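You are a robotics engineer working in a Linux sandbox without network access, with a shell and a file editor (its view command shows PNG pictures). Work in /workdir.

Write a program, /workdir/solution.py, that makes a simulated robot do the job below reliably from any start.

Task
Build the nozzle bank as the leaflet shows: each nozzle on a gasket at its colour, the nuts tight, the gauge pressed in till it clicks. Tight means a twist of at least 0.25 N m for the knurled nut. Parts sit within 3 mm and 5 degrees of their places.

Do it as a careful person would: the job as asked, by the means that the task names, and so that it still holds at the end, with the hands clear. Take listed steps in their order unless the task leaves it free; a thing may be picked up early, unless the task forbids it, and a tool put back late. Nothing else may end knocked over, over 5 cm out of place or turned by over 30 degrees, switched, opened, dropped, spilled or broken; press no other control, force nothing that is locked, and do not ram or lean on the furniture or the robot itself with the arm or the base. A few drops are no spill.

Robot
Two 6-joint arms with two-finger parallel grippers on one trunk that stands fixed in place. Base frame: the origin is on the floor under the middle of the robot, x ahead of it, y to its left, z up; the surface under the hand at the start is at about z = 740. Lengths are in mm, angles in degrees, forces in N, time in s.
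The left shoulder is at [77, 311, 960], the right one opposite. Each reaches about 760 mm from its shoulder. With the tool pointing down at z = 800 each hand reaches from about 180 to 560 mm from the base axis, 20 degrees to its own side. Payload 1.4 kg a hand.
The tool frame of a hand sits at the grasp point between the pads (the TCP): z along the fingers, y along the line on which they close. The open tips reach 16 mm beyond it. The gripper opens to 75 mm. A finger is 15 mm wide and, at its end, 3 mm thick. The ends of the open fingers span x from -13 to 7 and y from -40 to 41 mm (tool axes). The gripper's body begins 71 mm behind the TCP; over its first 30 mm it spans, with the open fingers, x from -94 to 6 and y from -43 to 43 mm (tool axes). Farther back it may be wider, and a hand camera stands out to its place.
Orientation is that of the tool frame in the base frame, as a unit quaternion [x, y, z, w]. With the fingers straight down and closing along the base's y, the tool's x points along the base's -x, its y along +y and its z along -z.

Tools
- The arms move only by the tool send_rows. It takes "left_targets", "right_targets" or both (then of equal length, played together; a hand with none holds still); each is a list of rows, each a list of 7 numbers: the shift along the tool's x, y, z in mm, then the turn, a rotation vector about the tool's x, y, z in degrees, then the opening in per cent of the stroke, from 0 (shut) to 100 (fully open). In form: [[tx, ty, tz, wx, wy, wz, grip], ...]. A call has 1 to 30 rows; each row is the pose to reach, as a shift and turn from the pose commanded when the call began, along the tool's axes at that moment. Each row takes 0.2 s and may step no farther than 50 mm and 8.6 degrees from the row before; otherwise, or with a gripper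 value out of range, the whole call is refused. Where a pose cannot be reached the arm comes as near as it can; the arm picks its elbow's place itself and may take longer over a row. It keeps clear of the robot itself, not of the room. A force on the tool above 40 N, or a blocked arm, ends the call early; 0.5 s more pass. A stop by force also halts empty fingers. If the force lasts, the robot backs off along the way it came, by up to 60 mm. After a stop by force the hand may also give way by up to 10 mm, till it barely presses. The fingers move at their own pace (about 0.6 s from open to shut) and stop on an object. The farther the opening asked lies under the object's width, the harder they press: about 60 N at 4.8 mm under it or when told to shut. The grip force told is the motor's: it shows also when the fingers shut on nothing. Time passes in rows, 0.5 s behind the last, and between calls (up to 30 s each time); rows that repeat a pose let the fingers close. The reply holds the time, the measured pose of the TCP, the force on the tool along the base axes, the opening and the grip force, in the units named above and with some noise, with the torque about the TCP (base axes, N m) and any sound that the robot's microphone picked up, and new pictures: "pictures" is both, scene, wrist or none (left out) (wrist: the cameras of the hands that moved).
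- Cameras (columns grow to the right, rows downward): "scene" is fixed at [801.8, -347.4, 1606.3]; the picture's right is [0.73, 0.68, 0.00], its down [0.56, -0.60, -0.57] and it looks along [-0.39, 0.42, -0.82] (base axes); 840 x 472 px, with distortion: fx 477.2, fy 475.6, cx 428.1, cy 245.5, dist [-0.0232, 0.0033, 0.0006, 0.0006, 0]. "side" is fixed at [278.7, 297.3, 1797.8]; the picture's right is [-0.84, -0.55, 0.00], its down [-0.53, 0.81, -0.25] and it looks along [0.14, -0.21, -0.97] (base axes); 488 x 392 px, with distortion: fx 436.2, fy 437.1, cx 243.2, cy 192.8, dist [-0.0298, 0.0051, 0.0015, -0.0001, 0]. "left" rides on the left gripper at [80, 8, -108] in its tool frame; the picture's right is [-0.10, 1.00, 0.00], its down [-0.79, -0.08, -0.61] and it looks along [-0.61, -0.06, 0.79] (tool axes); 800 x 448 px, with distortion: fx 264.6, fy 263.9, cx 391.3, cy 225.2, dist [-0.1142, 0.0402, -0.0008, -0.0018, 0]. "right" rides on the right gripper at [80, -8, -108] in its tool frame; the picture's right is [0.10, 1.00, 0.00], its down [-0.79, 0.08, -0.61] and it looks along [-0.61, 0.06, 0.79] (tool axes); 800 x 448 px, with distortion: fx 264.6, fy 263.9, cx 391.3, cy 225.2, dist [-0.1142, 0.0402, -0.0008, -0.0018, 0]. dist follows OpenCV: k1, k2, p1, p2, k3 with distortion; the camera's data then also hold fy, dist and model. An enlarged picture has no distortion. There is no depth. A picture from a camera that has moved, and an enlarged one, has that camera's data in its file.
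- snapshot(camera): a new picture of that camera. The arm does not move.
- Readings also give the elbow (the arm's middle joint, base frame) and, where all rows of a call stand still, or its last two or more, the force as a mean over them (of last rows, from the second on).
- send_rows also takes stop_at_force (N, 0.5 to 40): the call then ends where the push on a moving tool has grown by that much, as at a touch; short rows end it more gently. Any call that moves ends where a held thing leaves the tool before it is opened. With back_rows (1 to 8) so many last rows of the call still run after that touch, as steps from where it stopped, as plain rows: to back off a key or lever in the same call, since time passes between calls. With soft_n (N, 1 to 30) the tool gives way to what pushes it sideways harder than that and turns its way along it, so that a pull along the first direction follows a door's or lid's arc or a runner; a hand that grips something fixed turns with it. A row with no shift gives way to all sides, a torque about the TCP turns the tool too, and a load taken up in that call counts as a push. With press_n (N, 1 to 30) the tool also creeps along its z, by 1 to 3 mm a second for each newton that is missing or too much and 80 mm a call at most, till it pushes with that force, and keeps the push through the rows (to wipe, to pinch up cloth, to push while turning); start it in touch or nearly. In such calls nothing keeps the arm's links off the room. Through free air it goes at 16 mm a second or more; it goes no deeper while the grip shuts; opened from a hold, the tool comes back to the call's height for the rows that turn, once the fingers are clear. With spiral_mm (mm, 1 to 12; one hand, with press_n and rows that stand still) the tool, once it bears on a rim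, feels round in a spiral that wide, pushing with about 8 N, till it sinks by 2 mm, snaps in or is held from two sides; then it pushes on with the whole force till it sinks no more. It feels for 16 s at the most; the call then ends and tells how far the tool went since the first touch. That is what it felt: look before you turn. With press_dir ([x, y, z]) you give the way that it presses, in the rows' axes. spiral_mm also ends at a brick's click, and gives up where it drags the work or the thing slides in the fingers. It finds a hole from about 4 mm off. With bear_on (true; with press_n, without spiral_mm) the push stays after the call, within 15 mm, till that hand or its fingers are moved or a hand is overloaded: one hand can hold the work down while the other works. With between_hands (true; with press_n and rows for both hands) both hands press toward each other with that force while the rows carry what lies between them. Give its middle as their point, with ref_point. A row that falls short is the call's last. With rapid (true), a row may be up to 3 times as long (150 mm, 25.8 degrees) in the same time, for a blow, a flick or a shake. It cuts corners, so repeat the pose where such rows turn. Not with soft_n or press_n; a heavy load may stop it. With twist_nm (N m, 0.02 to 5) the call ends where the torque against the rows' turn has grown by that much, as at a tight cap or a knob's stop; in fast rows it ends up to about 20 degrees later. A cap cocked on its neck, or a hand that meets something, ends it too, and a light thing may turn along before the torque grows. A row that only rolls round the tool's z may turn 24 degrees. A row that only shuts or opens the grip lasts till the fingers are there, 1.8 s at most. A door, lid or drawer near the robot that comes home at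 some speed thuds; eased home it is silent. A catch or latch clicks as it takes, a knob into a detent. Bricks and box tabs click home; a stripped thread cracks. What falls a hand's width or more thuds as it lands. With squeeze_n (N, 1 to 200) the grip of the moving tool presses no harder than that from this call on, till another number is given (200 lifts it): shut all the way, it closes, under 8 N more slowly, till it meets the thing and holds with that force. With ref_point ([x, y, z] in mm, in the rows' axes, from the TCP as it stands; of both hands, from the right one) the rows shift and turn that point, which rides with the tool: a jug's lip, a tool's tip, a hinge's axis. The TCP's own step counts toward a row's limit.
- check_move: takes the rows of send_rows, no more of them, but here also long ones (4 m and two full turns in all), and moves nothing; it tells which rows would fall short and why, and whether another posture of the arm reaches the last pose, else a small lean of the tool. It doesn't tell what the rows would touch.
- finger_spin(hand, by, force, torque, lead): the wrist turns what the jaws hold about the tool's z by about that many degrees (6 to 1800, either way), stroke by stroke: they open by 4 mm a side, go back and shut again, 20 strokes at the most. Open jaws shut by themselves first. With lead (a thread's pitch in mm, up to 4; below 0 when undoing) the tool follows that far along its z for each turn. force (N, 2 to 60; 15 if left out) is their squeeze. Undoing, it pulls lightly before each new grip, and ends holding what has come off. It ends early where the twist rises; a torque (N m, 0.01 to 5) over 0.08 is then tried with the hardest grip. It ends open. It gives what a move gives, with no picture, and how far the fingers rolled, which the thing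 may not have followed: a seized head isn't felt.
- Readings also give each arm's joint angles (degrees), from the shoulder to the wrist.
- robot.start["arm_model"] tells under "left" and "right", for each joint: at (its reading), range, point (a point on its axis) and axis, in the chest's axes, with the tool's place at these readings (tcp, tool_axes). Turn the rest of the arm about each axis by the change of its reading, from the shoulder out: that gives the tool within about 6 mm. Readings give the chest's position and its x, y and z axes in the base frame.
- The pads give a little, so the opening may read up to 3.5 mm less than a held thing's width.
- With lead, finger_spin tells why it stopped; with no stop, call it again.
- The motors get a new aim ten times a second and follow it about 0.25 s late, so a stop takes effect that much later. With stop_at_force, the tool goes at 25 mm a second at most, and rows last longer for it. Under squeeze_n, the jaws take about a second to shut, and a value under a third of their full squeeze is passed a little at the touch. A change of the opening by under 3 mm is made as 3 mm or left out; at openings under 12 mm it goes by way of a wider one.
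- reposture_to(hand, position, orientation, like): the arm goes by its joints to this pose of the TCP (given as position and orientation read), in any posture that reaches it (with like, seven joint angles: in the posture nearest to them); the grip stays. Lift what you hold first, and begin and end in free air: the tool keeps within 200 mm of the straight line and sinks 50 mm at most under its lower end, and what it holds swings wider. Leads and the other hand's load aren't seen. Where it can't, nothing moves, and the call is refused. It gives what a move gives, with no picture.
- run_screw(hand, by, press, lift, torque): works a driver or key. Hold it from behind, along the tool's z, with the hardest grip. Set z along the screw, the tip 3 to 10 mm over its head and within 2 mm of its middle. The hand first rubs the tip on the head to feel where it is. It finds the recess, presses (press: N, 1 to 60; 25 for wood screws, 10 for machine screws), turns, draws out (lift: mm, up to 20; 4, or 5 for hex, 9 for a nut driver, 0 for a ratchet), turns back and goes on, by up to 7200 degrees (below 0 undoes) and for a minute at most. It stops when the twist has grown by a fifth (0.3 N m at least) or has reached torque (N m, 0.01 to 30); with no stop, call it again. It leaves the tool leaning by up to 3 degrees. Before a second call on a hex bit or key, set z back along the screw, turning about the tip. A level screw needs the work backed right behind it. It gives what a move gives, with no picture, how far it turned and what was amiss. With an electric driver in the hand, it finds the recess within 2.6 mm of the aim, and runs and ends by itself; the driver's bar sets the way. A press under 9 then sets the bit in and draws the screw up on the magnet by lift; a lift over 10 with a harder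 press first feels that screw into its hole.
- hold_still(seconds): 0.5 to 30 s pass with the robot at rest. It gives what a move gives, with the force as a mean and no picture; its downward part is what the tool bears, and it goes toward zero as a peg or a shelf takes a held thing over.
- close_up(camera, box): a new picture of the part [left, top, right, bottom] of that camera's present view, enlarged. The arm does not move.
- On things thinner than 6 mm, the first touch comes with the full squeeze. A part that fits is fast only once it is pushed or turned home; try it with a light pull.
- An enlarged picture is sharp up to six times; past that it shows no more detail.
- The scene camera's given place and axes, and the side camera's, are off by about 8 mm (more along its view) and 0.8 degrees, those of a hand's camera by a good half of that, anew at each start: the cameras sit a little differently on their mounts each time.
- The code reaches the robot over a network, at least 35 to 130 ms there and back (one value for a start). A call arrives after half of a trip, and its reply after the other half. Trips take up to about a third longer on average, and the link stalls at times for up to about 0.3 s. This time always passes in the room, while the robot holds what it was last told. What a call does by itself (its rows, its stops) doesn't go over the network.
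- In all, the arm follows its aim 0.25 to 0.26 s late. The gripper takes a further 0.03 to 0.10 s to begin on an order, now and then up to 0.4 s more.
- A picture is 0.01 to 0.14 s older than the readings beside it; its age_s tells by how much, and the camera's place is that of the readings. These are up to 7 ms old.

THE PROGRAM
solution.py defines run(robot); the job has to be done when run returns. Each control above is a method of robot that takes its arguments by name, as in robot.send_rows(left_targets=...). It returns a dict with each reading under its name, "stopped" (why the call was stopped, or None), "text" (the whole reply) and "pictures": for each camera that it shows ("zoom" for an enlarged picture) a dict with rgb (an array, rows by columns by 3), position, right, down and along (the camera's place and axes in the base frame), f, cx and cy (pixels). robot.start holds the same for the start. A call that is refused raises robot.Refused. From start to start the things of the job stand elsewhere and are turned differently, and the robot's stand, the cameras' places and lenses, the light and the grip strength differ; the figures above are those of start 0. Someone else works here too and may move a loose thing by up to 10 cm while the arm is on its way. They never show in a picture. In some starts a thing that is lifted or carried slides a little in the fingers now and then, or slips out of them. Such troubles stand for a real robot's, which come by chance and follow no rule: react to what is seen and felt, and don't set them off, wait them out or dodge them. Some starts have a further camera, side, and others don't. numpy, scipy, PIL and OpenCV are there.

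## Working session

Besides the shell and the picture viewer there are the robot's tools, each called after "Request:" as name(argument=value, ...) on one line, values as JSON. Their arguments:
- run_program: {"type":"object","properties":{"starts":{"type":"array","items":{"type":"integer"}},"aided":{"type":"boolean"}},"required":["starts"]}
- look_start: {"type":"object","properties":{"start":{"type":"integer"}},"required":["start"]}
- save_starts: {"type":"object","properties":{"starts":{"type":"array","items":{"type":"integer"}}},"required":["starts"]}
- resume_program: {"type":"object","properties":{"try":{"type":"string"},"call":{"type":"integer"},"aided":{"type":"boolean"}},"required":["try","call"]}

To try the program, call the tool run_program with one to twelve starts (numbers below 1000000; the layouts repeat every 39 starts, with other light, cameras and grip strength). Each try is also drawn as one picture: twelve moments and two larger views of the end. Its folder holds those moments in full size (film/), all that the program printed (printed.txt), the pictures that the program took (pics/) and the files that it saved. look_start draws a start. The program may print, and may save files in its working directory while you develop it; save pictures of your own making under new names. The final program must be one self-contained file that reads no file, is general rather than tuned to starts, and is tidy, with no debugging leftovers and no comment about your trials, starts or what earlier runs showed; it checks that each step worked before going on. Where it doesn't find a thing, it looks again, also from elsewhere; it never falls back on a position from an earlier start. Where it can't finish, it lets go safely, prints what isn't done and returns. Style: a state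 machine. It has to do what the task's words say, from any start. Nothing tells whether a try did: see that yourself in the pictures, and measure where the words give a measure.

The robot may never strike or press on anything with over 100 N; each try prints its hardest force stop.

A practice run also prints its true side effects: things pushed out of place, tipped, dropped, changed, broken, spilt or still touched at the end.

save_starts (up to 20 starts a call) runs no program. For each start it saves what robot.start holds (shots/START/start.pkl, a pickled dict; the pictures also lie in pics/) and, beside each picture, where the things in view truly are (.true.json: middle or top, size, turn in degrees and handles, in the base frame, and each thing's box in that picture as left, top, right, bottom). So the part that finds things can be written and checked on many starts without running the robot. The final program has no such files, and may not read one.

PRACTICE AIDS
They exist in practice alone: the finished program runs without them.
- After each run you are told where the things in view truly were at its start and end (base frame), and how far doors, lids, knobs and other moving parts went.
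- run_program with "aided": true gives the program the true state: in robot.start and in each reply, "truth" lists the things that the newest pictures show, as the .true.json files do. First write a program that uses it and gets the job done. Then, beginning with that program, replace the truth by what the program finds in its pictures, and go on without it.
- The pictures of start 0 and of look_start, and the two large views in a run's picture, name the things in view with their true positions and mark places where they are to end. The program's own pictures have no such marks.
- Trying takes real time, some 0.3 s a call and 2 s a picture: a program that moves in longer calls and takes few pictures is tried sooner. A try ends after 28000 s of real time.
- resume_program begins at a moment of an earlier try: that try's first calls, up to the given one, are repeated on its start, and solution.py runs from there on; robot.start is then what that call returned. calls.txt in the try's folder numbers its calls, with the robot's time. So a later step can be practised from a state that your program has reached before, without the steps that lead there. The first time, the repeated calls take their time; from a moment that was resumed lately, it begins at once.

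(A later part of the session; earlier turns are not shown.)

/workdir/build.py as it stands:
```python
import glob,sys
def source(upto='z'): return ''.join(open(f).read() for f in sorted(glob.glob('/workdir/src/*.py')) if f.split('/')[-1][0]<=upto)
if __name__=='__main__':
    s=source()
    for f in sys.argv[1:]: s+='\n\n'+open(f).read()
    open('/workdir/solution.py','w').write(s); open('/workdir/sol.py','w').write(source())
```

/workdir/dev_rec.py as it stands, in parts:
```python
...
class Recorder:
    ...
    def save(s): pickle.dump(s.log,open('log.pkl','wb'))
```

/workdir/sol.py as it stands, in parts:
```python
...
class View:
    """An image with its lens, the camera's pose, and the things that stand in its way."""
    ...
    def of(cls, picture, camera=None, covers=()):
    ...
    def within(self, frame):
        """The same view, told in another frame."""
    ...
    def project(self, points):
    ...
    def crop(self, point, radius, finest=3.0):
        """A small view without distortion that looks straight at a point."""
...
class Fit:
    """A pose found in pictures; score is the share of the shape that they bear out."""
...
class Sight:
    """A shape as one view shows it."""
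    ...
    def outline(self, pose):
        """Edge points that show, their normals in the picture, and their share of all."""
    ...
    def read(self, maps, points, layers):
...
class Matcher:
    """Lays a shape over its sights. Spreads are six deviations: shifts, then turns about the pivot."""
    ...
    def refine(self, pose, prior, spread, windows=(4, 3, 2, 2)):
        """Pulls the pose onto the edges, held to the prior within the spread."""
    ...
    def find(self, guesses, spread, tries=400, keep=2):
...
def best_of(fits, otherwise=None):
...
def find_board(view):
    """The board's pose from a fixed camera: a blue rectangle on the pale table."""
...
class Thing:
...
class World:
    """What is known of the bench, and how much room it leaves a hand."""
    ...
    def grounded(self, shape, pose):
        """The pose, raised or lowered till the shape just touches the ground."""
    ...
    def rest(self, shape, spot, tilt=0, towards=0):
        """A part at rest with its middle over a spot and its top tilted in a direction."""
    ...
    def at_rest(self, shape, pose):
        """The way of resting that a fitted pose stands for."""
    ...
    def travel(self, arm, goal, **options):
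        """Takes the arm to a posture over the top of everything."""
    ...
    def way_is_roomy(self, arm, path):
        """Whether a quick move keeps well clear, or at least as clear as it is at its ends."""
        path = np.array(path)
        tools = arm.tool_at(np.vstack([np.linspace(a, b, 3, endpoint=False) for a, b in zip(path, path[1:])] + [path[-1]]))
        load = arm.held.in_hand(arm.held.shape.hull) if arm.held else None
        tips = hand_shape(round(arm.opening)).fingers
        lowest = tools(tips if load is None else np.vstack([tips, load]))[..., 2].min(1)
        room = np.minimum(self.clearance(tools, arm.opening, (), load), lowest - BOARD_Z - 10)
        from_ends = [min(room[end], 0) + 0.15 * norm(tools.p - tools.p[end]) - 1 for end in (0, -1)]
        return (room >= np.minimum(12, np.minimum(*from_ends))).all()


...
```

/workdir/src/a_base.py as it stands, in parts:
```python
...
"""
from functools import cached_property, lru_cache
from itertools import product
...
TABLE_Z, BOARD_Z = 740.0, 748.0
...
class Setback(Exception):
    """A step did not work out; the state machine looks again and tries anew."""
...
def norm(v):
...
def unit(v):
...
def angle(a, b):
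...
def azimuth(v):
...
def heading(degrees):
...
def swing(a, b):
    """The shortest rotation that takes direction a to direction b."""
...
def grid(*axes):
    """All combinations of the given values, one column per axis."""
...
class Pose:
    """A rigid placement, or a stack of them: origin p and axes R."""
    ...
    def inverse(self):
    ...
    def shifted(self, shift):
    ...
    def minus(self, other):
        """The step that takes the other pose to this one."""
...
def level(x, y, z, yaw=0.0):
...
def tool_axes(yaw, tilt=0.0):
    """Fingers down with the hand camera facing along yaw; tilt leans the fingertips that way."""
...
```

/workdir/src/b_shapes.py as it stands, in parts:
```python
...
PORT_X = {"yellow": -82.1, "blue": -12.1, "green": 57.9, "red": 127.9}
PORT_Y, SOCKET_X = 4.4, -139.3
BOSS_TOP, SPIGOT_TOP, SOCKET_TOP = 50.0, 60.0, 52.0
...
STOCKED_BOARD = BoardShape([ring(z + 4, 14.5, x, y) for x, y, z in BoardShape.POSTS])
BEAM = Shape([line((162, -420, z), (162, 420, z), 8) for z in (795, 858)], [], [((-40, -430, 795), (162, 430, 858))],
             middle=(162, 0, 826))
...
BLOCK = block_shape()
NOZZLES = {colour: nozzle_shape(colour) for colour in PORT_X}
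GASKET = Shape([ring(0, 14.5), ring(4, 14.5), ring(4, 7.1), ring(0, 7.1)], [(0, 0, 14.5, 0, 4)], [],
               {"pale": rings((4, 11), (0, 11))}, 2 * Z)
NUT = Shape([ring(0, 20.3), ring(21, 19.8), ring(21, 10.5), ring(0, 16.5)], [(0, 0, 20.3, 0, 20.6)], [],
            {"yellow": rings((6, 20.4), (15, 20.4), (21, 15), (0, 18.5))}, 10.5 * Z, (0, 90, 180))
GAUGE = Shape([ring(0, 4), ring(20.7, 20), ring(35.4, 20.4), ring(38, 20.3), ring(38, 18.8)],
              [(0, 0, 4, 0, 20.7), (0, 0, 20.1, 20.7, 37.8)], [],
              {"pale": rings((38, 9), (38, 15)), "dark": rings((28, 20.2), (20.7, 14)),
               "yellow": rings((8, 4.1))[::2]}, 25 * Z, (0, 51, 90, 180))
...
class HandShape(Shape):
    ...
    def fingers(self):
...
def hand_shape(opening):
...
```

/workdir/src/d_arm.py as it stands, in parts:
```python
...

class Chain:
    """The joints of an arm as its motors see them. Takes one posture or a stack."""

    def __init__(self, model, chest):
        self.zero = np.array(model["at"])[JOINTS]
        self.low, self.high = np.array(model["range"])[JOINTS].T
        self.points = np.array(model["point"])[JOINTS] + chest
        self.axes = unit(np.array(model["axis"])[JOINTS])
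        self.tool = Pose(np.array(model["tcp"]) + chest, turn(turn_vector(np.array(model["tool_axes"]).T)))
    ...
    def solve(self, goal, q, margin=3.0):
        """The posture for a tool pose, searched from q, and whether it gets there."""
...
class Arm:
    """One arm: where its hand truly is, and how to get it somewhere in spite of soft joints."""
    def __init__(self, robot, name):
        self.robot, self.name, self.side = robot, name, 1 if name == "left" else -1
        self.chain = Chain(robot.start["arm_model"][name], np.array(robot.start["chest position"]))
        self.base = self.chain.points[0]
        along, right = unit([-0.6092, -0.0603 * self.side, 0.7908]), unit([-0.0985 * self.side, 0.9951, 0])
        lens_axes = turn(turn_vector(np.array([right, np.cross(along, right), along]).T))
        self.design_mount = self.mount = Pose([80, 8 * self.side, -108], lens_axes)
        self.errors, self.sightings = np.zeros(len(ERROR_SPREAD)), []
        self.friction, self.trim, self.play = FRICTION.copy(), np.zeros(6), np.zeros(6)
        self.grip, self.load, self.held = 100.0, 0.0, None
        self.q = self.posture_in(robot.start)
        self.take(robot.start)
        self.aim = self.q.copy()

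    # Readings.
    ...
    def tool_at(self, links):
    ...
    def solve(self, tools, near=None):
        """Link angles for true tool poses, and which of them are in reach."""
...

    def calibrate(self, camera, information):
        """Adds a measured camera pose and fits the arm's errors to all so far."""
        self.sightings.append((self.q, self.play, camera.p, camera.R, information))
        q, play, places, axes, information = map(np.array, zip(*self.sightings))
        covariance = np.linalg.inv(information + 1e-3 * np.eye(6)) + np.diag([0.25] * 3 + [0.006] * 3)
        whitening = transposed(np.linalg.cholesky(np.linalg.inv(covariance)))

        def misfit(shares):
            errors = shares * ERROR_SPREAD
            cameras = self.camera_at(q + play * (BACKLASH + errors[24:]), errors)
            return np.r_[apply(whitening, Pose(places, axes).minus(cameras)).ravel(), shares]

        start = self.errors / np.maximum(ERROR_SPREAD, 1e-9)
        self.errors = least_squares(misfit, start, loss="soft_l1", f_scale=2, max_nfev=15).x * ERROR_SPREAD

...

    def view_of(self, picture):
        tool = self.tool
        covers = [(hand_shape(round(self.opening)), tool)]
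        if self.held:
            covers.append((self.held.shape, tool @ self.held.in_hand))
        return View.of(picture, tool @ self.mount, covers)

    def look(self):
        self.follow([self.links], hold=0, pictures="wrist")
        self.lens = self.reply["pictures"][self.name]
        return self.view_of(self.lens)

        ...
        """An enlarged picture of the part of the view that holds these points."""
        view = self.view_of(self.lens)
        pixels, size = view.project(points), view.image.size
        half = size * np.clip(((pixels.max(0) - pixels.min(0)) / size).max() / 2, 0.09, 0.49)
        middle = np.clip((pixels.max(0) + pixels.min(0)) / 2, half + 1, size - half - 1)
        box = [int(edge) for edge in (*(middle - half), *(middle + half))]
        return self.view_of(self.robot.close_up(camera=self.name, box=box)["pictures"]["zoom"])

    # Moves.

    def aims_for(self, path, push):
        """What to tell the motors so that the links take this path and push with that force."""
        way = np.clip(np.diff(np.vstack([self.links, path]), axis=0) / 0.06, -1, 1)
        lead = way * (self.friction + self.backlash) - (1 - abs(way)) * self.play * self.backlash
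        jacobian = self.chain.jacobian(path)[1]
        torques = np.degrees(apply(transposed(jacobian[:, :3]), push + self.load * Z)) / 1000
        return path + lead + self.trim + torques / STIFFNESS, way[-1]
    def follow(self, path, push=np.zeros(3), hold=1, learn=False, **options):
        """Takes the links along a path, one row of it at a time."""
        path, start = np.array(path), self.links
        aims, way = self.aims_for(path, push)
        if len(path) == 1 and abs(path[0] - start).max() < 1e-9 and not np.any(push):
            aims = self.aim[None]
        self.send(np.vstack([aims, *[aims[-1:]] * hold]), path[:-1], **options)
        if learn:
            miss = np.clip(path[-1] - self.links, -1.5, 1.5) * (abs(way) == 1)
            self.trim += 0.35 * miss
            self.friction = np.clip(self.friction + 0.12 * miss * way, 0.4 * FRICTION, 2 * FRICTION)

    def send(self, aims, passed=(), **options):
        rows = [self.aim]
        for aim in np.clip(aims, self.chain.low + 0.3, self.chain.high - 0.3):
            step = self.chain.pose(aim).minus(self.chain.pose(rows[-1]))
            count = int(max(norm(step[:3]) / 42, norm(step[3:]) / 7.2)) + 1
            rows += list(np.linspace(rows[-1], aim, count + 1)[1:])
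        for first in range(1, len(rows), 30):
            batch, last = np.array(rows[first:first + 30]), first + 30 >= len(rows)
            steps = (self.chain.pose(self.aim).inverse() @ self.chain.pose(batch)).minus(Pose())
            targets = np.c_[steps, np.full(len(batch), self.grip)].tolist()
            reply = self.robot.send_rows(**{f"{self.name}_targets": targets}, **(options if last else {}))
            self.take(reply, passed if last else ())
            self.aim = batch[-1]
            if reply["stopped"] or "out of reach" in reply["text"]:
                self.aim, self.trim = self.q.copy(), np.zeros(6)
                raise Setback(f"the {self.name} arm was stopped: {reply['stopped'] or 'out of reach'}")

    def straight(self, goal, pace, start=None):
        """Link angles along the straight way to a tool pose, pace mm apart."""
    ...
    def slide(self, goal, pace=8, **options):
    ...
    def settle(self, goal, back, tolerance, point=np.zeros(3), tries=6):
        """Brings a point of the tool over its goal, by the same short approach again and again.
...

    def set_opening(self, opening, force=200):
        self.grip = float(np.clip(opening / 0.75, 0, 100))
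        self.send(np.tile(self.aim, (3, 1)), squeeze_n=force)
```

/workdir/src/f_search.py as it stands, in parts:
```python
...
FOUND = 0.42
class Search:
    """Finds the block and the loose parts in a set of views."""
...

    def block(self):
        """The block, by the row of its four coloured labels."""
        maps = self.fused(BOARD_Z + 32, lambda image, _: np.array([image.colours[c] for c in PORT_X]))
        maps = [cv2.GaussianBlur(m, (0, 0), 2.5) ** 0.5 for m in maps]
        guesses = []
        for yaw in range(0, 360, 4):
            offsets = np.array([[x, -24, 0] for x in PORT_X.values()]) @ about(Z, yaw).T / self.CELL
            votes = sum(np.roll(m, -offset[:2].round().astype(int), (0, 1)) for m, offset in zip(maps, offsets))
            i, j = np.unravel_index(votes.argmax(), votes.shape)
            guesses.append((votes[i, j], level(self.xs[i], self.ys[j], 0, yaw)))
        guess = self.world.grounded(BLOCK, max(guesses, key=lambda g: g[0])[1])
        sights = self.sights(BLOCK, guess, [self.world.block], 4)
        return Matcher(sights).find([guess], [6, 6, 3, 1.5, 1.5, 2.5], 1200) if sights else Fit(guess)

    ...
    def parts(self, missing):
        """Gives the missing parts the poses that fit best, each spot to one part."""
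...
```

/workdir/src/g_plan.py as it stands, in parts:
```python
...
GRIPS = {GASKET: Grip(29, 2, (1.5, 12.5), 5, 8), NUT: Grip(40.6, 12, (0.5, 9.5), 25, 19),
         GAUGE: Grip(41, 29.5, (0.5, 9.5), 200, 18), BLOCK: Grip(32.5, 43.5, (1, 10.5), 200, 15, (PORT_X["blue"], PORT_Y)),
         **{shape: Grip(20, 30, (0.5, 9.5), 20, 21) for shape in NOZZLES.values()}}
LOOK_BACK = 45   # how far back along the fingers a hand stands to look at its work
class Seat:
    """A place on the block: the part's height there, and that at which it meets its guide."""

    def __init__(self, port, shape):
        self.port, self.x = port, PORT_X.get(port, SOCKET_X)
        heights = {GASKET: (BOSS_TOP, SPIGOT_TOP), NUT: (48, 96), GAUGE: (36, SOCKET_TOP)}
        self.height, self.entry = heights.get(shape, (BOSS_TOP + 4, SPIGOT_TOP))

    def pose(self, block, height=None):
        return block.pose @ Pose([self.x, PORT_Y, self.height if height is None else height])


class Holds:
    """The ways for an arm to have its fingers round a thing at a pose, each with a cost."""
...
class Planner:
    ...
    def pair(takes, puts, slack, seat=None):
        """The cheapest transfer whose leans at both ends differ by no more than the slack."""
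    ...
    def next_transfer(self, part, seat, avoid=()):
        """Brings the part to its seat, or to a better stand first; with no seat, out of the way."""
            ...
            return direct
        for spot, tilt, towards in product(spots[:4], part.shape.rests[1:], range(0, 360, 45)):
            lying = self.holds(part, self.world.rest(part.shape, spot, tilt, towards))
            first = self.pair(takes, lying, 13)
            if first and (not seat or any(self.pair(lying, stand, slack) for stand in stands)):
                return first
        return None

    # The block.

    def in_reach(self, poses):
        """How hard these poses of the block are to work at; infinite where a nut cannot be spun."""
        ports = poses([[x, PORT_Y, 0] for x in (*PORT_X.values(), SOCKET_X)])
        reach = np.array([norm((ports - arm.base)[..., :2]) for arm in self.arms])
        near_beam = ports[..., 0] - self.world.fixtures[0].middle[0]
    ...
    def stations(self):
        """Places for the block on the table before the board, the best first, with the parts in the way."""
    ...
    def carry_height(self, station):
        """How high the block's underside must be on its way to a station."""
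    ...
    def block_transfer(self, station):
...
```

```bash
cd /workdir && python3 - <<'E'
p='src/d_arm.py'; s=open(p).read()
i=s.index("    def view_of(self, picture):"); j=s.index("    # Moves.")
s=s[:i]+'''    def shoot(self):
        """A new picture, with the readings that go with it."""
        self.take(self.robot.snapshot(camera=self.name))
        self.shot = Shot(self.reply["pictures"][self.name], self.q, self.play, self.opening)
        return self.shot

    def view_of(self, shot):
        tool = self.tool_at(shot.q + shot.play * self.backlash)
        return View.of(shot.picture, tool @ self.mount, [(hand_shape(round(shot.opening)), tool)])

    def look(self):
        return self.view_of(self.shoot())

    def zoom(self, points):
        """An enlarged picture of the part of the last view that holds these points."""
        view = self.view_of(self.shot)
        pixels, size = view.project(points), view.image.size
        half = size * np.clip(((pixels.max(0) - pixels.min(0)) / size).max() / 2, 0.09, 0.49)
        middle = np.clip((pixels.max(0) + pixels.min(0)) / 2, half + 1, size - half - 1)
        box = [int(edge) for edge in (*(middle - half), *(middle + half))]
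        return self.view_of(self.shot._replace(picture=self.robot.close_up(camera=self.name, box=box)["pictures"]["zoom"]))

    def find_mount(self, shots):
        """Where the camera sits on the gripper, from the outlines of the fingers."""
        sights = [Sight(View.of(s.picture, self.design_mount), hand_shape(round(s.opening, 1))) for s in shots]
        spread, pivot = np.array([5, 5, 5, 0.5, 0.5, 0.5]), self.design_mount.p
        starts = [Matcher([sight], pivot).search([Pose()], spread, 600, 1)[0][0] for sight in sights[:4]]
        fit = best_of(Matcher(sights, pivot).refine(start, Pose(), spread, (5, 4, 3, 2, 2, 2)) for start in starts)
        self.mount = fit.pose.inverse() @ self.design_mount
        return fit.score

'''+s[j:]
s=s.replace('''    def calibrate(self, camera, information):
        """Adds a measured camera pose and fits the arm's errors to all so far."""
        self.sightings.append((self.q, self.play, camera.p, camera.R, information))''','''    def calibrate(self, shot, camera, information):
        """Adds the camera pose measured in a shot and fits the arm's errors to all so far."""
        self.sightings.append((shot.q, shot.play, camera.p, camera.R, information))''')
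s=s.replace('''class Chain:''','''Shot = namedtuple("Shot", "picture q play opening")


class Chain:''',1)
s=s.replace('''        if len(path) == 1 and abs(path[0] - start).max() < 1e-9 and not np.any(push):
            aims = self.aim[None]
''','').replace("path, start = np.array(path), self.links\n","path = np.array(path)\n")
i=s.index("    def set_opening(")
s=s[:i]+'''    def set_opening(self, opening, **options):
        self.grip = float(np.clip(opening / 0.75, 0, 100))
        self.send(np.tile(self.aim, (3, 1)), **options)

    def back_off(self, distance):
        """Draws the hand back along its fingers, then tells the motors anew where to be."""
        rows = [[0, 0, -back, 0, 0, 0, self.grip] for back in np.linspace(0, distance, 7)[1:]]
        self.take(self.robot.send_rows(**{f"{self.name}_targets": rows + rows[-1:]}))
        aim = self.aims_for(self.links[None], np.zeros(3))[0][0]
        pose = self.chain.pose(aim)
        self.aim = self.q.copy()
        self.take(self.robot.reposture_to(hand=self.name, position=pose.p.tolist(), like=np.insert(aim, 2, 0).tolist(),
                                          orientation=Rotation.from_matrix(pose.R).as_quat().tolist()))
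        self.aim = aim
'''
s=s.replace('''                self.aim, self.trim = self.q.copy(), np.zeros(6)
''','''                self.aim = self.q.copy()
''')
open(p,'w').write(s)
p='src/a_base.py'; s=open(p).read()
s=s.replace("from functools","from collections import Counter, namedtuple\nfrom functools",1); open(p,'w').write(s)
E
cat > src/h_skills.py <<'E'


# ---------------------------------------------------------------------------- skills

# Where a hand looks from, for the left arm: x, y, z, yaw, tilt and opening.
SURVEY = [(330, 330, 950, -5, 0, 75), (280, 250, 915, -20, -20, 50), (400, 440, 900, 5, 5, 30),
          (520, 380, 920, -10, 22, 70), (470, 260, 900, -40, 25, 60), (330, 90, 890, -50, -10, 40),
          (420, 60, 900, -20, 20, 75), (330, -40, 890, -20, 12, 55), (310, 200, 890, 35, -8, 35)]
PARK = (270, 460, 980, 35, 0)
BLOCK_WEIGHT = 15.0
CORNERS = grid([-1, 1], [-1, 1], [-1, 1])


class Lost(Setback):
    """A thing is not where it was thought to be."""


class Hand:
    """What one arm can do at the bench."""

    def __init__(self, arm, world):
        self.arm, self.world, self.parked = arm, world, False

    def go(self, tool):
        links, reached = self.arm.solve(tool)
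        if not reached:
            raise Setback(f"the {self.arm.name} arm does not reach that far")
        self.parked = False
        self.world.travel(self.arm, links)

    def go_to_post(self, x, y, z, yaw, tilt):
        self.go(Pose([x, self.arm.side * y, z], tool_axes(self.arm.side * yaw, tilt)))

    def park(self):
        if not self.parked:
            self.go_to_post(*PARK)
            self.parked = True

    # Looking.

    def survey(self):
        """Views of this arm's side of the bench; the first ones also calibrate the arm."""
        shots = []
        for *post, opening in SURVEY:
            self.arm.grip = opening / 0.75
            self.go_to_post(*post)
            self.arm.set_opening(opening)
            shots.append(self.arm.shoot())
        if len(self.arm.sightings) < 5:
            self.calibrate(shots)
        return [self.arm.view_of(shot) for shot in shots]

    def calibrate(self, shots):
        arm, board = self.arm, self.world.board.pose
        arm.find_mount(shots)
        for shot in shots:
            view, count = arm.view_of(shot), len(arm.sightings)
            spread = [15, 15, 10, 3, 3, 4] if count == 0 else [6, 6, 5, 1.2, 1.2, 1.5] if count < 3 else [3, 3, 3, 0.6, 0.6, 0.6]
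            matcher = Matcher([Sight(view, STOCKED_BOARD, [(BEAM, Pose())])], view.camera.p)
            fit = matcher.find([board], spread, 500 if count else 2500, 3)
            if fit.score > 0.55 and fit.shown > (0.15 if count else 0.5):
                arm.calibrate(shot, board @ fit.pose.inverse() @ view.camera, fit.information)
        if len(arm.sightings) < 5:
            raise Setback(f"the {arm.name} camera has not found the board")

    def covers(self, thing):
        held = self.arm.held
        return self.world.covers([thing]) + ([(held.shape, self.arm.tool @ held.in_hand)] if held else [])

    def find_block(self, views):
        block = self.world.block
        matcher = Matcher([Sight(view, BLOCK, self.covers(block)) for view in views])
        lean = 0.25 if block.pose.tilt < 1.5 else 2
        fit = matcher.find([block.pose], [2.5, 2.5, 1.5, lean, lean, 1])
        if fit.score < FOUND:
            raise Lost("the block is not where it was")
        block.pose = fit.pose

    def find_part(self, part, view, spread):
        sight = Sight(view.crop(part.middle, 50), part.shape, self.covers(part))
        return Matcher([sight]).find([part.pose], spread)

    def find_loose(self, part):
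        """Looks at a loose part once more, and tells how far it is from where it was thought."""
        before, lean = part.pose, 6 if part.port or 1 < part.pose.tilt < 45 else 1.5
        fit = self.find_part(part, self.arm.look(), [4, 4, 0.25 * lean + 0.5, lean, lean, 6 * (before.tilt > 45)])
        if fit.score < FOUND:
            raise Lost(f"the {part.name} is not where it was")
        part.pose = fit.pose if part.port else self.world.at_rest(part.shape, fit.pose)

    def find_in_hand(self, view):
        """Where the held part sits in the fingers now."""
        part, tool = self.arm.held, self.arm.tool
        sight = Sight(view.within(tool), part.shape)
        grip_point = part.in_hand(GRIPS[part.shape].point)
        fit = Matcher([sight], grip_point).find([part.in_hand], [3, 0.5, 3, 2, 7, 2], 600, 3)
        if fit.score < 0.3:
            raise Setback(f"the {part.name} does not sit in the fingers as it should")
        part.in_hand = fit.pose

    # Taking and letting go.

    def tool_for(self, pose, like):
        """The tool pose, close to another, that has the held thing stand at a pose."""
        in_hand = self.arm.held.in_hand
        axes = swing(like.R @ in_hand.axis, pose.axis) @ like.R
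        return Pose(pose.p - axes @ in_hand.p, axes)

    def holding(self):
        held = self.arm.held
        return bool(held) and self.arm.grip == 0 and -6 < self.arm.opening - GRIPS[held.shape].width < 3.5

    def check_hold(self):
        if not self.holding():
            raise Lost(f"the {self.arm.held.name} is not in the fingers")

    def reach_round(self, thing, tool):
        """Brings the open fingers round a thing, after a last look at it."""
        arm, grip, planned = self.arm, GRIPS[thing.shape], thing.pose
        arm.grip = grip.opening / 0.75
        self.go(tool.shifted(-LOOK_BACK * tool.axis))
        if thing.shape is BLOCK:
            self.find_block([arm.look()])
        else:
            self.find_loose(thing)
        axes = swing(planned.axis, thing.pose.axis) @ tool.R
        tool = Pose(thing.pose(grip.point) - axes @ grip.pad, axes)
        if norm(thing.pose(grip.point) - planned(grip.point)) > 12 or angle(planned.axis, thing.pose.axis) > 14:
            raise Setback(f"the {thing.name} stands a little differently")
        arm.settle(tool.shifted(-grip.above * tool.axis), -12 * tool.axis, 1.3, grip.pad, 4)
        arm.slide(tool, 4)
        miss = tool.inverse()(arm.tool(grip.pad)) - grip.pad
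        if (abs(miss) > [4, 4, 4.5]).any():
            raise Setback(f"the fingers did not get round the {thing.name}")

    def take(self, thing, tool):
        arm, grip = self.arm, GRIPS[thing.shape]
        self.reach_round(thing, tool)
        arm.set_opening(0, squeeze_n=grip.squeeze)
        in_hand = arm.tool.inverse() @ thing.pose
        thing.in_hand = in_hand.shifted(-in_hand(grip.point)[1] * Y)
        arm.held, thing.port = thing, None
        self.check_hold()

    def pick(self, part, tool):
        self.take(part, tool)
        self.arm.slide(self.arm.tool.shifted(22 * Z), 5)
        self.check_hold()

    def let_go(self):
        arm, thing = self.arm, self.arm.held
        thing.pose, thing.in_hand, arm.held, arm.load = arm.tool @ thing.in_hand, None, None, 0.0
        arm.set_opening(GRIPS[thing.shape].opening)

    def step_back(self):
        tool = self.arm.tool
        self.arm.slide(tool.shifted(-LOOK_BACK * tool.axis), 6)

    def set_down(self, tool):
        """Stands the held part on the bench, with the tool about at that pose."""
        arm, part = self.arm, self.arm.held
        self.go(tool.shifted(22 * Z))
        self.check_hold()
        self.find_in_hand(arm.look())
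        pose = tool @ part.in_hand
        if part.shape is GAUGE and pose.tilt < 20:
            tool = self.tool_for(Pose(pose.p), tool)
            pose = tool @ part.in_hand
        arm.slide(tool.shifted(self.world.grounded(part.shape, pose).p - pose.p - 2 * Z), 3, hold=2)
        self.let_go()
        self.step_back()
        tilt = min(part.shape.rests, key=lambda rest: abs(rest - part.pose.tilt))
        part.pose = self.world.rest(part.shape, part.middle, tilt, azimuth(part.pose.axis))
        self.find_loose(part)

    # Work on the block.

    def look_at_work(self, seat):
        """Finds the held part and the block in one view, and a close one of the seat."""
        arm, part, block = self.arm, self.arm.held, self.world.block
        wide = arm.look()
        self.check_hold()
        places = [(arm.tool @ part.in_hand)(part.shape.middle), seat.pose(block).p]
        close = arm.zoom(np.vstack([place + 22 * CORNERS for place in places]))
        self.find_in_hand(close.crop(places[0], 40, 4))
        self.find_block([wide, close.crop(places[1], 60)])
        for other in self.world.parts:
            if other.port:
                other.pose = Seat(other.port, other.shape, other.fast).pose(block)

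    def insert(self, seat, like):
        """Lowers the held part over its guide; tells how far above its seat it has stopped."""
        arm, part, block = self.arm, self.arm.held, self.world.block
        self.go(self.tool_for(seat.pose(block, seat.entry + 16), like))
        self.look_at_work(seat)
        arm.settle(self.tool_for(seat.pose(block, seat.entry + 3.5), like), 12 * Z, 0.7, part.in_hand.p)
        goal = self.tool_for(seat.pose(block, seat.height + seat.spare), like)
        arm.slide(goal, 3)
        for radius in (1.5, 2.5):
            if self.height_over(goal) < 3:
                break
            circle = goal.shifted(radius * heading(np.arange(0, 721, 60)) * (np.arange(13) < 12)[:, None])
            arm.follow(arm.solve(circle, np.tile(arm.links, (13, 1)))[0])
        return self.height_over(goal)

    def height_over(self, goal):
        point = self.arm.held.in_hand.p
        return (self.arm.tool(point) - goal(point))[2]

    def seat_part(self, seat, like):
        part = self.arm.held
        for _ in range(3):
            if self.insert(seat, like) < 3.5 + 12 * (part.shape is GAUGE):
                break
            self.arm.slide(self.tool_for(seat.pose(self.world.block, seat.entry + 16), like), 5)
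        else:
            raise Setback(f"the {part.name} does not go on")
        if part.shape is GAUGE:
            part.fast = self.press()
        self.let_go()
        self.step_back()
        self.check_seat(part, seat)

    def press(self):
        """Pushes the held gauge down, harder and harder, till it clicks."""
        arm, clicked = self.arm, False
        goal = arm.straight(arm.tool.shifted(-3 * Z), 5)[-1]
        for low, high in ((0, 10), (10, 18), (18, 25), (25, 31)):
            arm.follow([goal] * 5, -np.linspace(low, high, 6)[1:, None] * Z)
            clicked = "click" in arm.reply["text"]
            if clicked:
                break
        arm.follow([arm.links] * 6, -np.linspace(high, 0, 7)[1:, None] * Z)
        return clicked

    def check_seat(self, part, seat):
        """Looks whether a part sits where it belongs."""
        block, view = self.world.block, self.arm.look()
        part.pose = seat.pose(block)
        self.find_block([view])
        part.pose = seat.pose(block)
        close = self.arm.zoom(part.middle + 28 * CORNERS)
        fit = self.find_part(part, close, [2, 2, 3, 3, 3, 0])
        off = part.pose.inverse() @ fit.pose
        if fit.score < FOUND or norm(off.p[:2]) > 3 or abs(off.p[2]) > 4 or off.tilt > 6:
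            raise Lost(f"the {part.name} does not sit right")
        part.port = seat.port

    def tighten(self, nut, tool):
        arm = self.arm
        self.reach_round(nut, tool)
        for _ in range(3):
            arm.take(arm.robot.finger_spin(hand=arm.name, by=1080, force=20, torque=0.4, lead=1.5))
            print(arm.reply["text"][:400])
            if arm.reply["stopped"] or "twist" in arm.reply["text"]:
                nut.fast = True
                break
        arm.grip = GRIPS[NUT].opening / 0.75
        arm.back_off(LOOK_BACK)
        self.check_seat(nut, Seat(nut.port, NUT, nut.fast))

    def carry_block(self, transfer, station, height):
        arm, block = self.arm, self.world.block
        self.take(block, transfer.take)
        start, arm.load = arm.tool, BLOCK_WEIGHT
        rise = height - block.pose.p[2]
        tools = start.shifted(rise * Z + np.outer([0, 12, 25, 45, 70], unit((arm.base - start.p) * [1, 1, 0])))
        raised = tools[np.argmax(arm.solve(tools, np.tile(arm.links, (len(tools), 1)))[1])]
        path = np.vstack([[arm.links] * 5, arm.straight(raised, 5)])
        arm.follow(path, np.linspace(-1, len(path) / 5 - 1, len(path)).clip(None, 0)[:, None] * arm.load * Z)
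        self.check_hold()
        self.find_in_hand(arm.look())
        print('hang', (arm.tool @ block.in_hand).minus(raised @ start.inverse() @ block.pose), arm.tool.minus(raised))
        arm.load += np.clip(0.2 * (raised.p - arm.tool.p)[2], -4, 4)
        arm.slide(self.tool_for(Pose(np.r_[(raised @ block.in_hand).p[:2], height]), raised), 5)
        over = self.tool_for(station.shifted((height - TABLE_Z) * Z), transfer.put)
        arm.slide(over, 12)
        self.check_hold()
        self.find_in_hand(arm.look())
        print('over', (arm.tool @ block.in_hand).minus(station))
        path = arm.straight(self.tool_for(station.shifted(-3 * Z), transfer.put), 5)
        shares = np.r_[np.zeros(len(path)), np.linspace(0, 1, 8)]
        arm.follow([*path, *[path[-1]] * 8], -shares[:, None] * arm.load * Z)
        self.let_go()
        self.step_back()
        block.pose = level(*block.pose.p[:2], TABLE_Z, block.pose.yaw)
        self.find_block([arm.look()])
E
cat > src/i_job.py <<'E'


# ---------------------------------------------------------------------------- the job

class Job:
    """The state machine. Each state is a method that returns the next one, or None at the end."""

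    def __init__(self, robot):
        self.robot, self.arms = robot, [Arm(robot, name) for name in ("left", "right")]
        self.world = self.hand = None
        self.tries = Counter()

    def run(self):
        state = self.find_bench
        while state:
            try:
                state = state()
            except (Setback, self.robot.Refused) as setback:
                print(f"Setback: {setback}")
                self.tries["setbacks"] += 1
                self.lost = isinstance(setback, Lost)
                state = self.recover if self.tries["setbacks"] < 3 else None

    def use(self, arm):
        """The hand of that arm, with the other one out of its way."""
        for hand in self.hands:
            if hand.arm is not arm:
                self.hand = hand
                hand.park()
        self.hand = self.hands[self.arms.index(arm)]
        return self.hand

    def find_bench(self):
        board = find_board(View.of(self.robot.start["pictures"]["scene"])).pose
        self.world = World(level(*board.p[:2], BOARD_Z, board.yaw))
        self.planner = Planner(self.world, self.arms)
        self.hands = [Hand(arm, self.world) for arm in self.arms]
        return self.survey

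    def survey(self):
        world = self.world
        search = Search(world, [view for arm in self.arms for view in self.use(arm).survey()])
        search.beam()
        fit = search.block()
        if fit.score < FOUND:
            raise Lost("the block is nowhere to be seen")
        world.block.pose = fit.pose
        loose = [part for part in world.parts if not part.port]
        for part in loose:
            part.pose = None
        search.parts(loose)
        return self.choose

    def choose(self):
        """Picks the next step in the leaflet's order."""
        world, block = self.world, self.world.block
        if block.pose.tilt > 2 or not np.isfinite(self.planner.in_reach(block.pose)):
            return self.fetch_block
        ports = sorted(PORT_X, key=lambda port: -block.pose([PORT_X[port], 0, 0])[1])
        for group, places in ((world.gaskets, ports), (world.nozzles, ports), (world.nuts, ports), ([world.gauge], ["socket"])):
            for port in places:
                seated = [part for part in group if part.port == port]
                if seated and seated[0].shape is NUT and not seated[0].fast:
                    self.part = seated[0]
                    return self.tighten
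                if not seated:
                    fitting = [part for part in group if not part.port and (group is not world.nozzles or port in part.name)]
                    self.part = max((p for p in fitting if p.pose is not None), key=lambda p: p.middle[1], default=None)
                    self.seat = Seat(port, fitting[0].shape)
                    if not self.part:
                        raise Lost(f"no {fitting[0].name} has been found")
                    return self.fetch_part
        return self.finish

    def fetch_block(self):
        for station, blockers in self.planner.stations():
            transfer = self.planner.block_transfer(station)
            if transfer and blockers:
                self.part, self.seat = blockers[0], None
                self.transfer = self.planner.next_transfer(self.part, None, [Thing("station", BLOCK, station)])
                if self.transfer:
                    return self.pick
            elif transfer:
                self.use(transfer.arm).carry_block(transfer, station, self.planner.carry_height(station))
                return self.choose
        raise Setback("there is no way to fetch the block")

    def fetch_part(self):
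        self.transfer = self.planner.next_transfer(self.part, self.seat)
        if not self.transfer:
            raise Lost(f"there is no way to take the {self.part.name}")
        return self.pick

    def pick(self):
        self.use(self.transfer.arm).pick(self.part, self.transfer.take)
        return self.fit if self.transfer.seat else self.set_down

    def set_down(self):
        self.hand.set_down(self.transfer.put)
        return self.choose

    def fit(self):
        self.hand.seat_part(self.seat, self.transfer.put)
        return self.choose

    def tighten(self):
        transfer = self.planner.spin(self.part)
        self.use(transfer.arm).tighten(self.part, transfer.take)
        return self.choose

    def recover(self):
        hand = self.hand
        if hand.arm.held:
            hand.let_go()
        hand.arm.back_off(LOOK_BACK)
        return self.survey

    def finish(self):
        for hand in self.hands:
            hand.park()


def run(robot):
    Job(robot).run()
E
python3 - <<'E'
p='/workdir/src/g_plan.py'; s=open(p).read()
i=s.index("    def __init__(self, port, shape):"); j=s.index("    def pose(self, block")
s=s[:i]+'''    def __init__(self, port, shape, fast=False):
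        self.port, self.x = port, PORT_X.get(port, SOCKET_X)
        heights = {GASKET: (BOSS_TOP, SPIGOT_TOP, 2), NUT: (42 if fast else 48, 96, -1), GAUGE: (36, SOCKET_TOP, 0)}
        self.height, self.entry, self.spare = heights.get(shape, (BOSS_TOP + 4, SPIGOT_TOP, -1))

'''+s[j:]
s=s.replace('''    # The block.
''','''    def spin(self, nut):
        """An upright hold on a nut that sits on its port."""
        touching = [self.world.block, *(part for part in self.world.parts if part.port == nut.port)]
        holds = [Holds(self.world, arm, nut, Pose(nut.pose.p), touching, leans=[0]) for arm in self.arms]
        for hold in holds:
            hold.costs += abs(hold.links[:, 5]) / 60 + norm(nut.pose.p - hold.arm.base) / 300
        return self.pair(holds, holds, 0)

    # The block.
''')
open(p,'w').write(s)
p='/workdir/src/f_search.py'; s=open(p).read()
s=s.replace('''    def block(self):''','''    def beam(self):
        """The robot's own beam, whose front the hands come close to."""
        sights = [Sight(view, BEAM) for view in self.views if view.camera.p[0] > 190]
        sights = [sight for sight in sights if sight.outline(Pose())[2] > 0.2]
        fit = Matcher(sights).find([Pose()], [12, 0, 1, 0, 0, 0.7]) if sights else Fit(None)
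        if fit.score > 0.35:
            self.world.fixtures[0].pose = fit.pose

    def block(self):''')
open(p,'w').write(s)
E
cat > dev_job.py <<'E'
# ---- development hooks
import traceback
def _wrap(cls,name,after=None,before=None):
    f=getattr(cls,name)
    def g(s,*a,**k):
        if before: before(s,*a,**k)
        r=f(s,*a,**k)
        if after: after(s,r,*a,**k)
        return r
    g.__name__=name; setattr(cls,name,g)
R_=[None]; NOTES=[]
def note(*a):
    t=' '.join(str(x) for x in a); NOTES.append(f"{len(R_[0].log)-1} {t}")
def keep(**k): R_[0].log.append(dict(call='keep',**k)) if 0 else R_[0].log[-1].setdefault('keep',[]).append(k)
def _find(s,r,guesses,spread,*a,**k):
    sh=s.sights[0].shape; n={BLOCK:'block',NUT:'nut',GASKET:'gasket',GAUGE:'gauge',BEAM:'beam',STOCKED_BOARD:'board',**{v:k for k,v in NOZZLES.items()}}.get(sh)
    if QUIET[0] or r.pose is None: return
    note('  fit',n,f'{r.score:.2f} {r.shown:.2f}',r.pose.minus(guesses[0]))
    keep(shape=n,pose=(r.pose.p,r.pose.R),guess=(guesses[0].p,guesses[0].R),score=r.score,spread=spread,cam=(s.sights[0].view.camera.p,s.sights[0].view.camera.R),whole=(lambda v:(v.camera.p,v.camera.R))(getattr(s.sights[0].view,'whole',s.sights[0].view)))
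QUIET=[0]
_wrap(Matcher,'find',_find)
def _q(v):
    def f(*a,**k): QUIET[0]=v
    return f
_wrap(Search,'parts',_q(0),_q(1)); _wrap(Hand,'calibrate',_q(0),_q(1))
_wrap(Arm,'settle',lambda s,r,g,*a,**k: note('  settle',s.tool.p-g.p))
_wrap(Arm,'set_opening',lambda s,r,o,**k: note('  shut',s.opening,s.reply[s.name+'_finger_force']) if o==0 else 0)
_wrap(Hand,'insert',lambda s,r,seat,like: note('  insert',seat.port,round(r,1),(seat.pose(s.world.block).inverse()@s.arm.tool@s.arm.held.in_hand).p))
_wrap(Hand,'reach_round',lambda s,r,t,tool: note('  round',s.arm.name,t.name,round(180-tool.tilt),s.arm.tool.inverse()(t.pose(GRIPS[t.shape].point))-GRIPS[t.shape].pad))
for _n in ('survey','fetch_block','pick','set_down','fit','tighten','recover','finish'):
    _wrap(Job,_n,None,lambda s,_n=_n: note(_n.upper(),getattr(getattr(s,'part',0),'name','') if _n!='survey' else ''))
_wrap(Job,'survey',lambda s,r: note('  missing',[p.name for p in s.world.parts if p.pose is None],[len(a.sightings) for a in s.arms]))
_print=print
def print(*a): note('!!',*a); _print(len(R_[0].log)-1,*a)
def run(robot):
    robot=R_[0]=Recorder(robot)
    try: Job(robot).run()
    except Exception: _print(traceback.format_exc()[-1200:])
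    finally: robot.save(); open('notes.txt','w').write('\n'.join(NOTES))
E
python3 build.py dev_rec.py dev_job.py && python3 -c "import solution"
```

```text
(no output)
```

Request:
run_program(starts=[0], aided=true)

```text
start 0: the program ran to its end; ended at 7 s after 4 calls; force stops 0; side effects: none; picture: runs/014_start0/film.png
truly, at the start (base frame, mm): manifold block middle [567.0, 34.0, 778.0], turned -104.0 degrees; white gasket middle [450.0, 223.0, 759.0], turned -90.0 degrees; yellow nozzle middle [507.0, 263.0, 769.0], turned 171.0 degrees; white gasket middle [450.0, 161.0, 759.0], turned -90.0 degrees; blue nozzle middle [351.0, 421.0, 761.0], turned 52.0 degrees; white gasket middle [450.0, 2.0, 759.0], turned -90.0 degrees; green nozzle middle [291.0, 188.0, 761.0], turned 130.0 degrees; white gasket middle [450.0, -60.0, 759.0], turned -90.0 degrees; red nozzle middle [513.0, 393.0, 769.0], turned 28.0 degrees; knurled nut middle [414.0, -191.0, 758.0], turned 2.0 degrees; knurled nut middle [423.0, -276.0, 758.0], turned 81.0 degrees; knurled nut middle [522.0, -197.0, 758.0], turned -90.0 degrees; knurled nut middle [597.0, -271.0, 758.0], turned 143.0 degrees; vacuum gauge middle [353.0, -153.0, 759.0], turned -28.0 degrees; nozzle bank board middle [568.0, 55.0, 754.0], turned -90.0 degrees
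truly, at the end (base frame, mm): manifold block middle [567.0, 34.0, 778.0], turned -104.0 degrees; white gasket middle [450.0, 223.0, 759.0], turned -90.0 degrees; yellow nozzle middle [507.0, 263.0, 769.0], turned 171.0 degrees; white gasket middle [450.0, 161.0, 759.0], turned -90.0 degrees; blue nozzle middle [351.0, 421.0, 761.0], turned 52.0 degrees; white gasket middle [450.0, 2.0, 759.0], turned -90.0 degrees; green nozzle middle [291.0, 188.0, 761.0], turned 130.0 degrees; white gasket middle [450.0, -60.0, 759.0], turned -90.0 degrees; red nozzle middle [513.0, 393.0, 769.0], turned 28.0 degrees; knurled nut middle [414.0, -191.0, 758.0], turned 2.0 degrees; knurled nut middle [423.0, -276.0, 758.0], turned 81.0 degrees; knurled nut middle [522.0, -197.0, 758.0], turned -90.0 degrees; knurled nut middle [597.0, -271.0, 758.0], turned 143.0 degrees; vacuum gauge middle [353.0, -153.0, 759.0], turned -28.0 degrees; gas meter middle [240.0, -735.0, 940.0], turned 180.0 degrees; dust cap middle [305.0, -750.0, 1075.0], turned -180.0 degrees
Traceback (most recent call last):
  File "solution.py", line 1866, in run
    try: Job(robot).run()
         ~~~~~~~~~~~~~~^^
  File "solution.py", line 1702, in run
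    state = state()
  File "solution.py", line 1836, in g
    r=f(s,*a,**k)
  File "solution.py", line 1836, in g
    r=f(s,*a,**k)
  File "solution.py", line 1727, in survey
    search = Search(world, [view for arm in self.arms for view in self.use(arm).survey()])
                                                                  ~~~~~~~~~~~~~~~~~~~~^^
  File "solution.py", line 1446, in survey
    shots.append(self.arm.shoot())
                 ~~~~~~~~~~~~~~^^
  File "solution.py", line 829, in shoot
    self.take(self.robot.snapshot(camera=self.name))
    ~~~~~~~~~^^^^^^^^^^^^^^^^^^^^^^^^^^^^^^^^^^^^^^^
  File "solution.py", line 753, in take
    for q in [*passed, self.posture_in(reply)]:
                       ~~~~~~~~~~~~~~~^^^^^^^
  File "solution.py", line 746, in posture_in
    q = np.array(reply[f"{self.name}_joint angles"])[JOINTS]
                 ~~~~~^^^^^^^^^^^^^^^^^^^^^^^^^^^^^
KeyError: 'left_joint angles'
```

```bash
cd /workdir && python3 - <<'E'
p='src/d_arm.py'; s=open(p).read()
s=s.replace("        self.take(self.robot.snapshot(camera=self.name))\n",'        self.send(self.aim[None], pictures="wrist")\n')
open(p,'w').write(s)
p='src/h_skills.py'; s=open(p).read()
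s=s.replace("            self.arm.set_opening(opening)\n            shots","            shots")
open(p,'w').write(s)
E
python3 build.py dev_rec.py dev_job.py && grep -n "pictures=" src/*.py
```

```text
src/d_arm.py:174:        self.send(self.aim[None], pictures="wrist")
```

Request:
run_program(starts=[0], aided=true)

```text
start 0: the program ran to its end; ended at 345 s after 171 calls; force stops 0; side effects: none; picture: runs/015_start0/film.png
truly, at the start (base frame, mm): manifold block middle [567.0, 34.0, 778.0], turned -104.0 degrees; white gasket middle [450.0, 223.0, 759.0], turned -90.0 degrees; yellow nozzle middle [507.0, 263.0, 769.0], turned 171.0 degrees; white gasket middle [450.0, 161.0, 759.0], turned -90.0 degrees; blue nozzle middle [351.0, 421.0, 761.0], turned 52.0 degrees; white gasket middle [450.0, 2.0, 759.0], turned -90.0 degrees; green nozzle middle [291.0, 188.0, 761.0], turned 130.0 degrees; white gasket middle [450.0, -60.0, 759.0], turned -90.0 degrees; red nozzle middle [513.0, 393.0, 769.0], turned 28.0 degrees; knurled nut middle [414.0, -191.0, 758.0], turned 2.0 degrees; knurled nut middle [423.0, -276.0, 758.0], turned 81.0 degrees; knurled nut middle [522.0, -197.0, 758.0], turned -90.0 degrees; knurled nut middle [597.0, -271.0, 758.0], turned 143.0 degrees; vacuum gauge middle [353.0, -153.0, 759.0], turned -28.0 degrees; nozzle bank board middle [568.0, 55.0, 754.0], turned -90.0 degrees
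truly, at the end (base frame, mm): manifold block middle [322.0, -35.0, 770.0], turned -108.0 degrees; white gasket middle [354.0, 54.0, 792.0], turned -102.0 degrees; yellow nozzle middle [507.0, 263.0, 769.0], turned 171.0 degrees; white gasket middle [450.0, 161.0, 759.0], turned -90.0 degrees; blue nozzle middle [351.0, 421.0, 761.0], turned 52.0 degrees; white gasket middle [450.0, 2.0, 759.0], turned -90.0 degrees; green nozzle middle [291.0, 188.0, 761.0], turned 130.0 degrees; white gasket middle [449.0, -60.0, 759.0], turned -88.0 degrees; red nozzle middle [513.0, 393.0, 769.0], turned 28.0 degrees; knurled nut middle [414.0, -191.0, 758.0], turned 2.0 degrees; knurled nut middle [423.0, -276.0, 758.0], turned 81.0 degrees; knurled nut middle [522.0, -197.0, 758.0], turned -90.0 degrees; knurled nut middle [597.0, -271.0, 758.0], turned 143.0 degrees; vacuum gauge middle [303.0, -211.0, 759.0], turned -51.0 degrees; nozzle bank board middle [568.0, 55.0, 754.0], turned -90.0 degrees
48 hang [-1.8  0.7  3.2  0.4 -0.4 -0. ] [-1.5  1.1  3.2  0.4  0.2  0.1]
51 Setback: the block does not sit in the fingers as it should
131 Setback: the gasket does not go on
171 Setback: there is no way to take the gasket
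```

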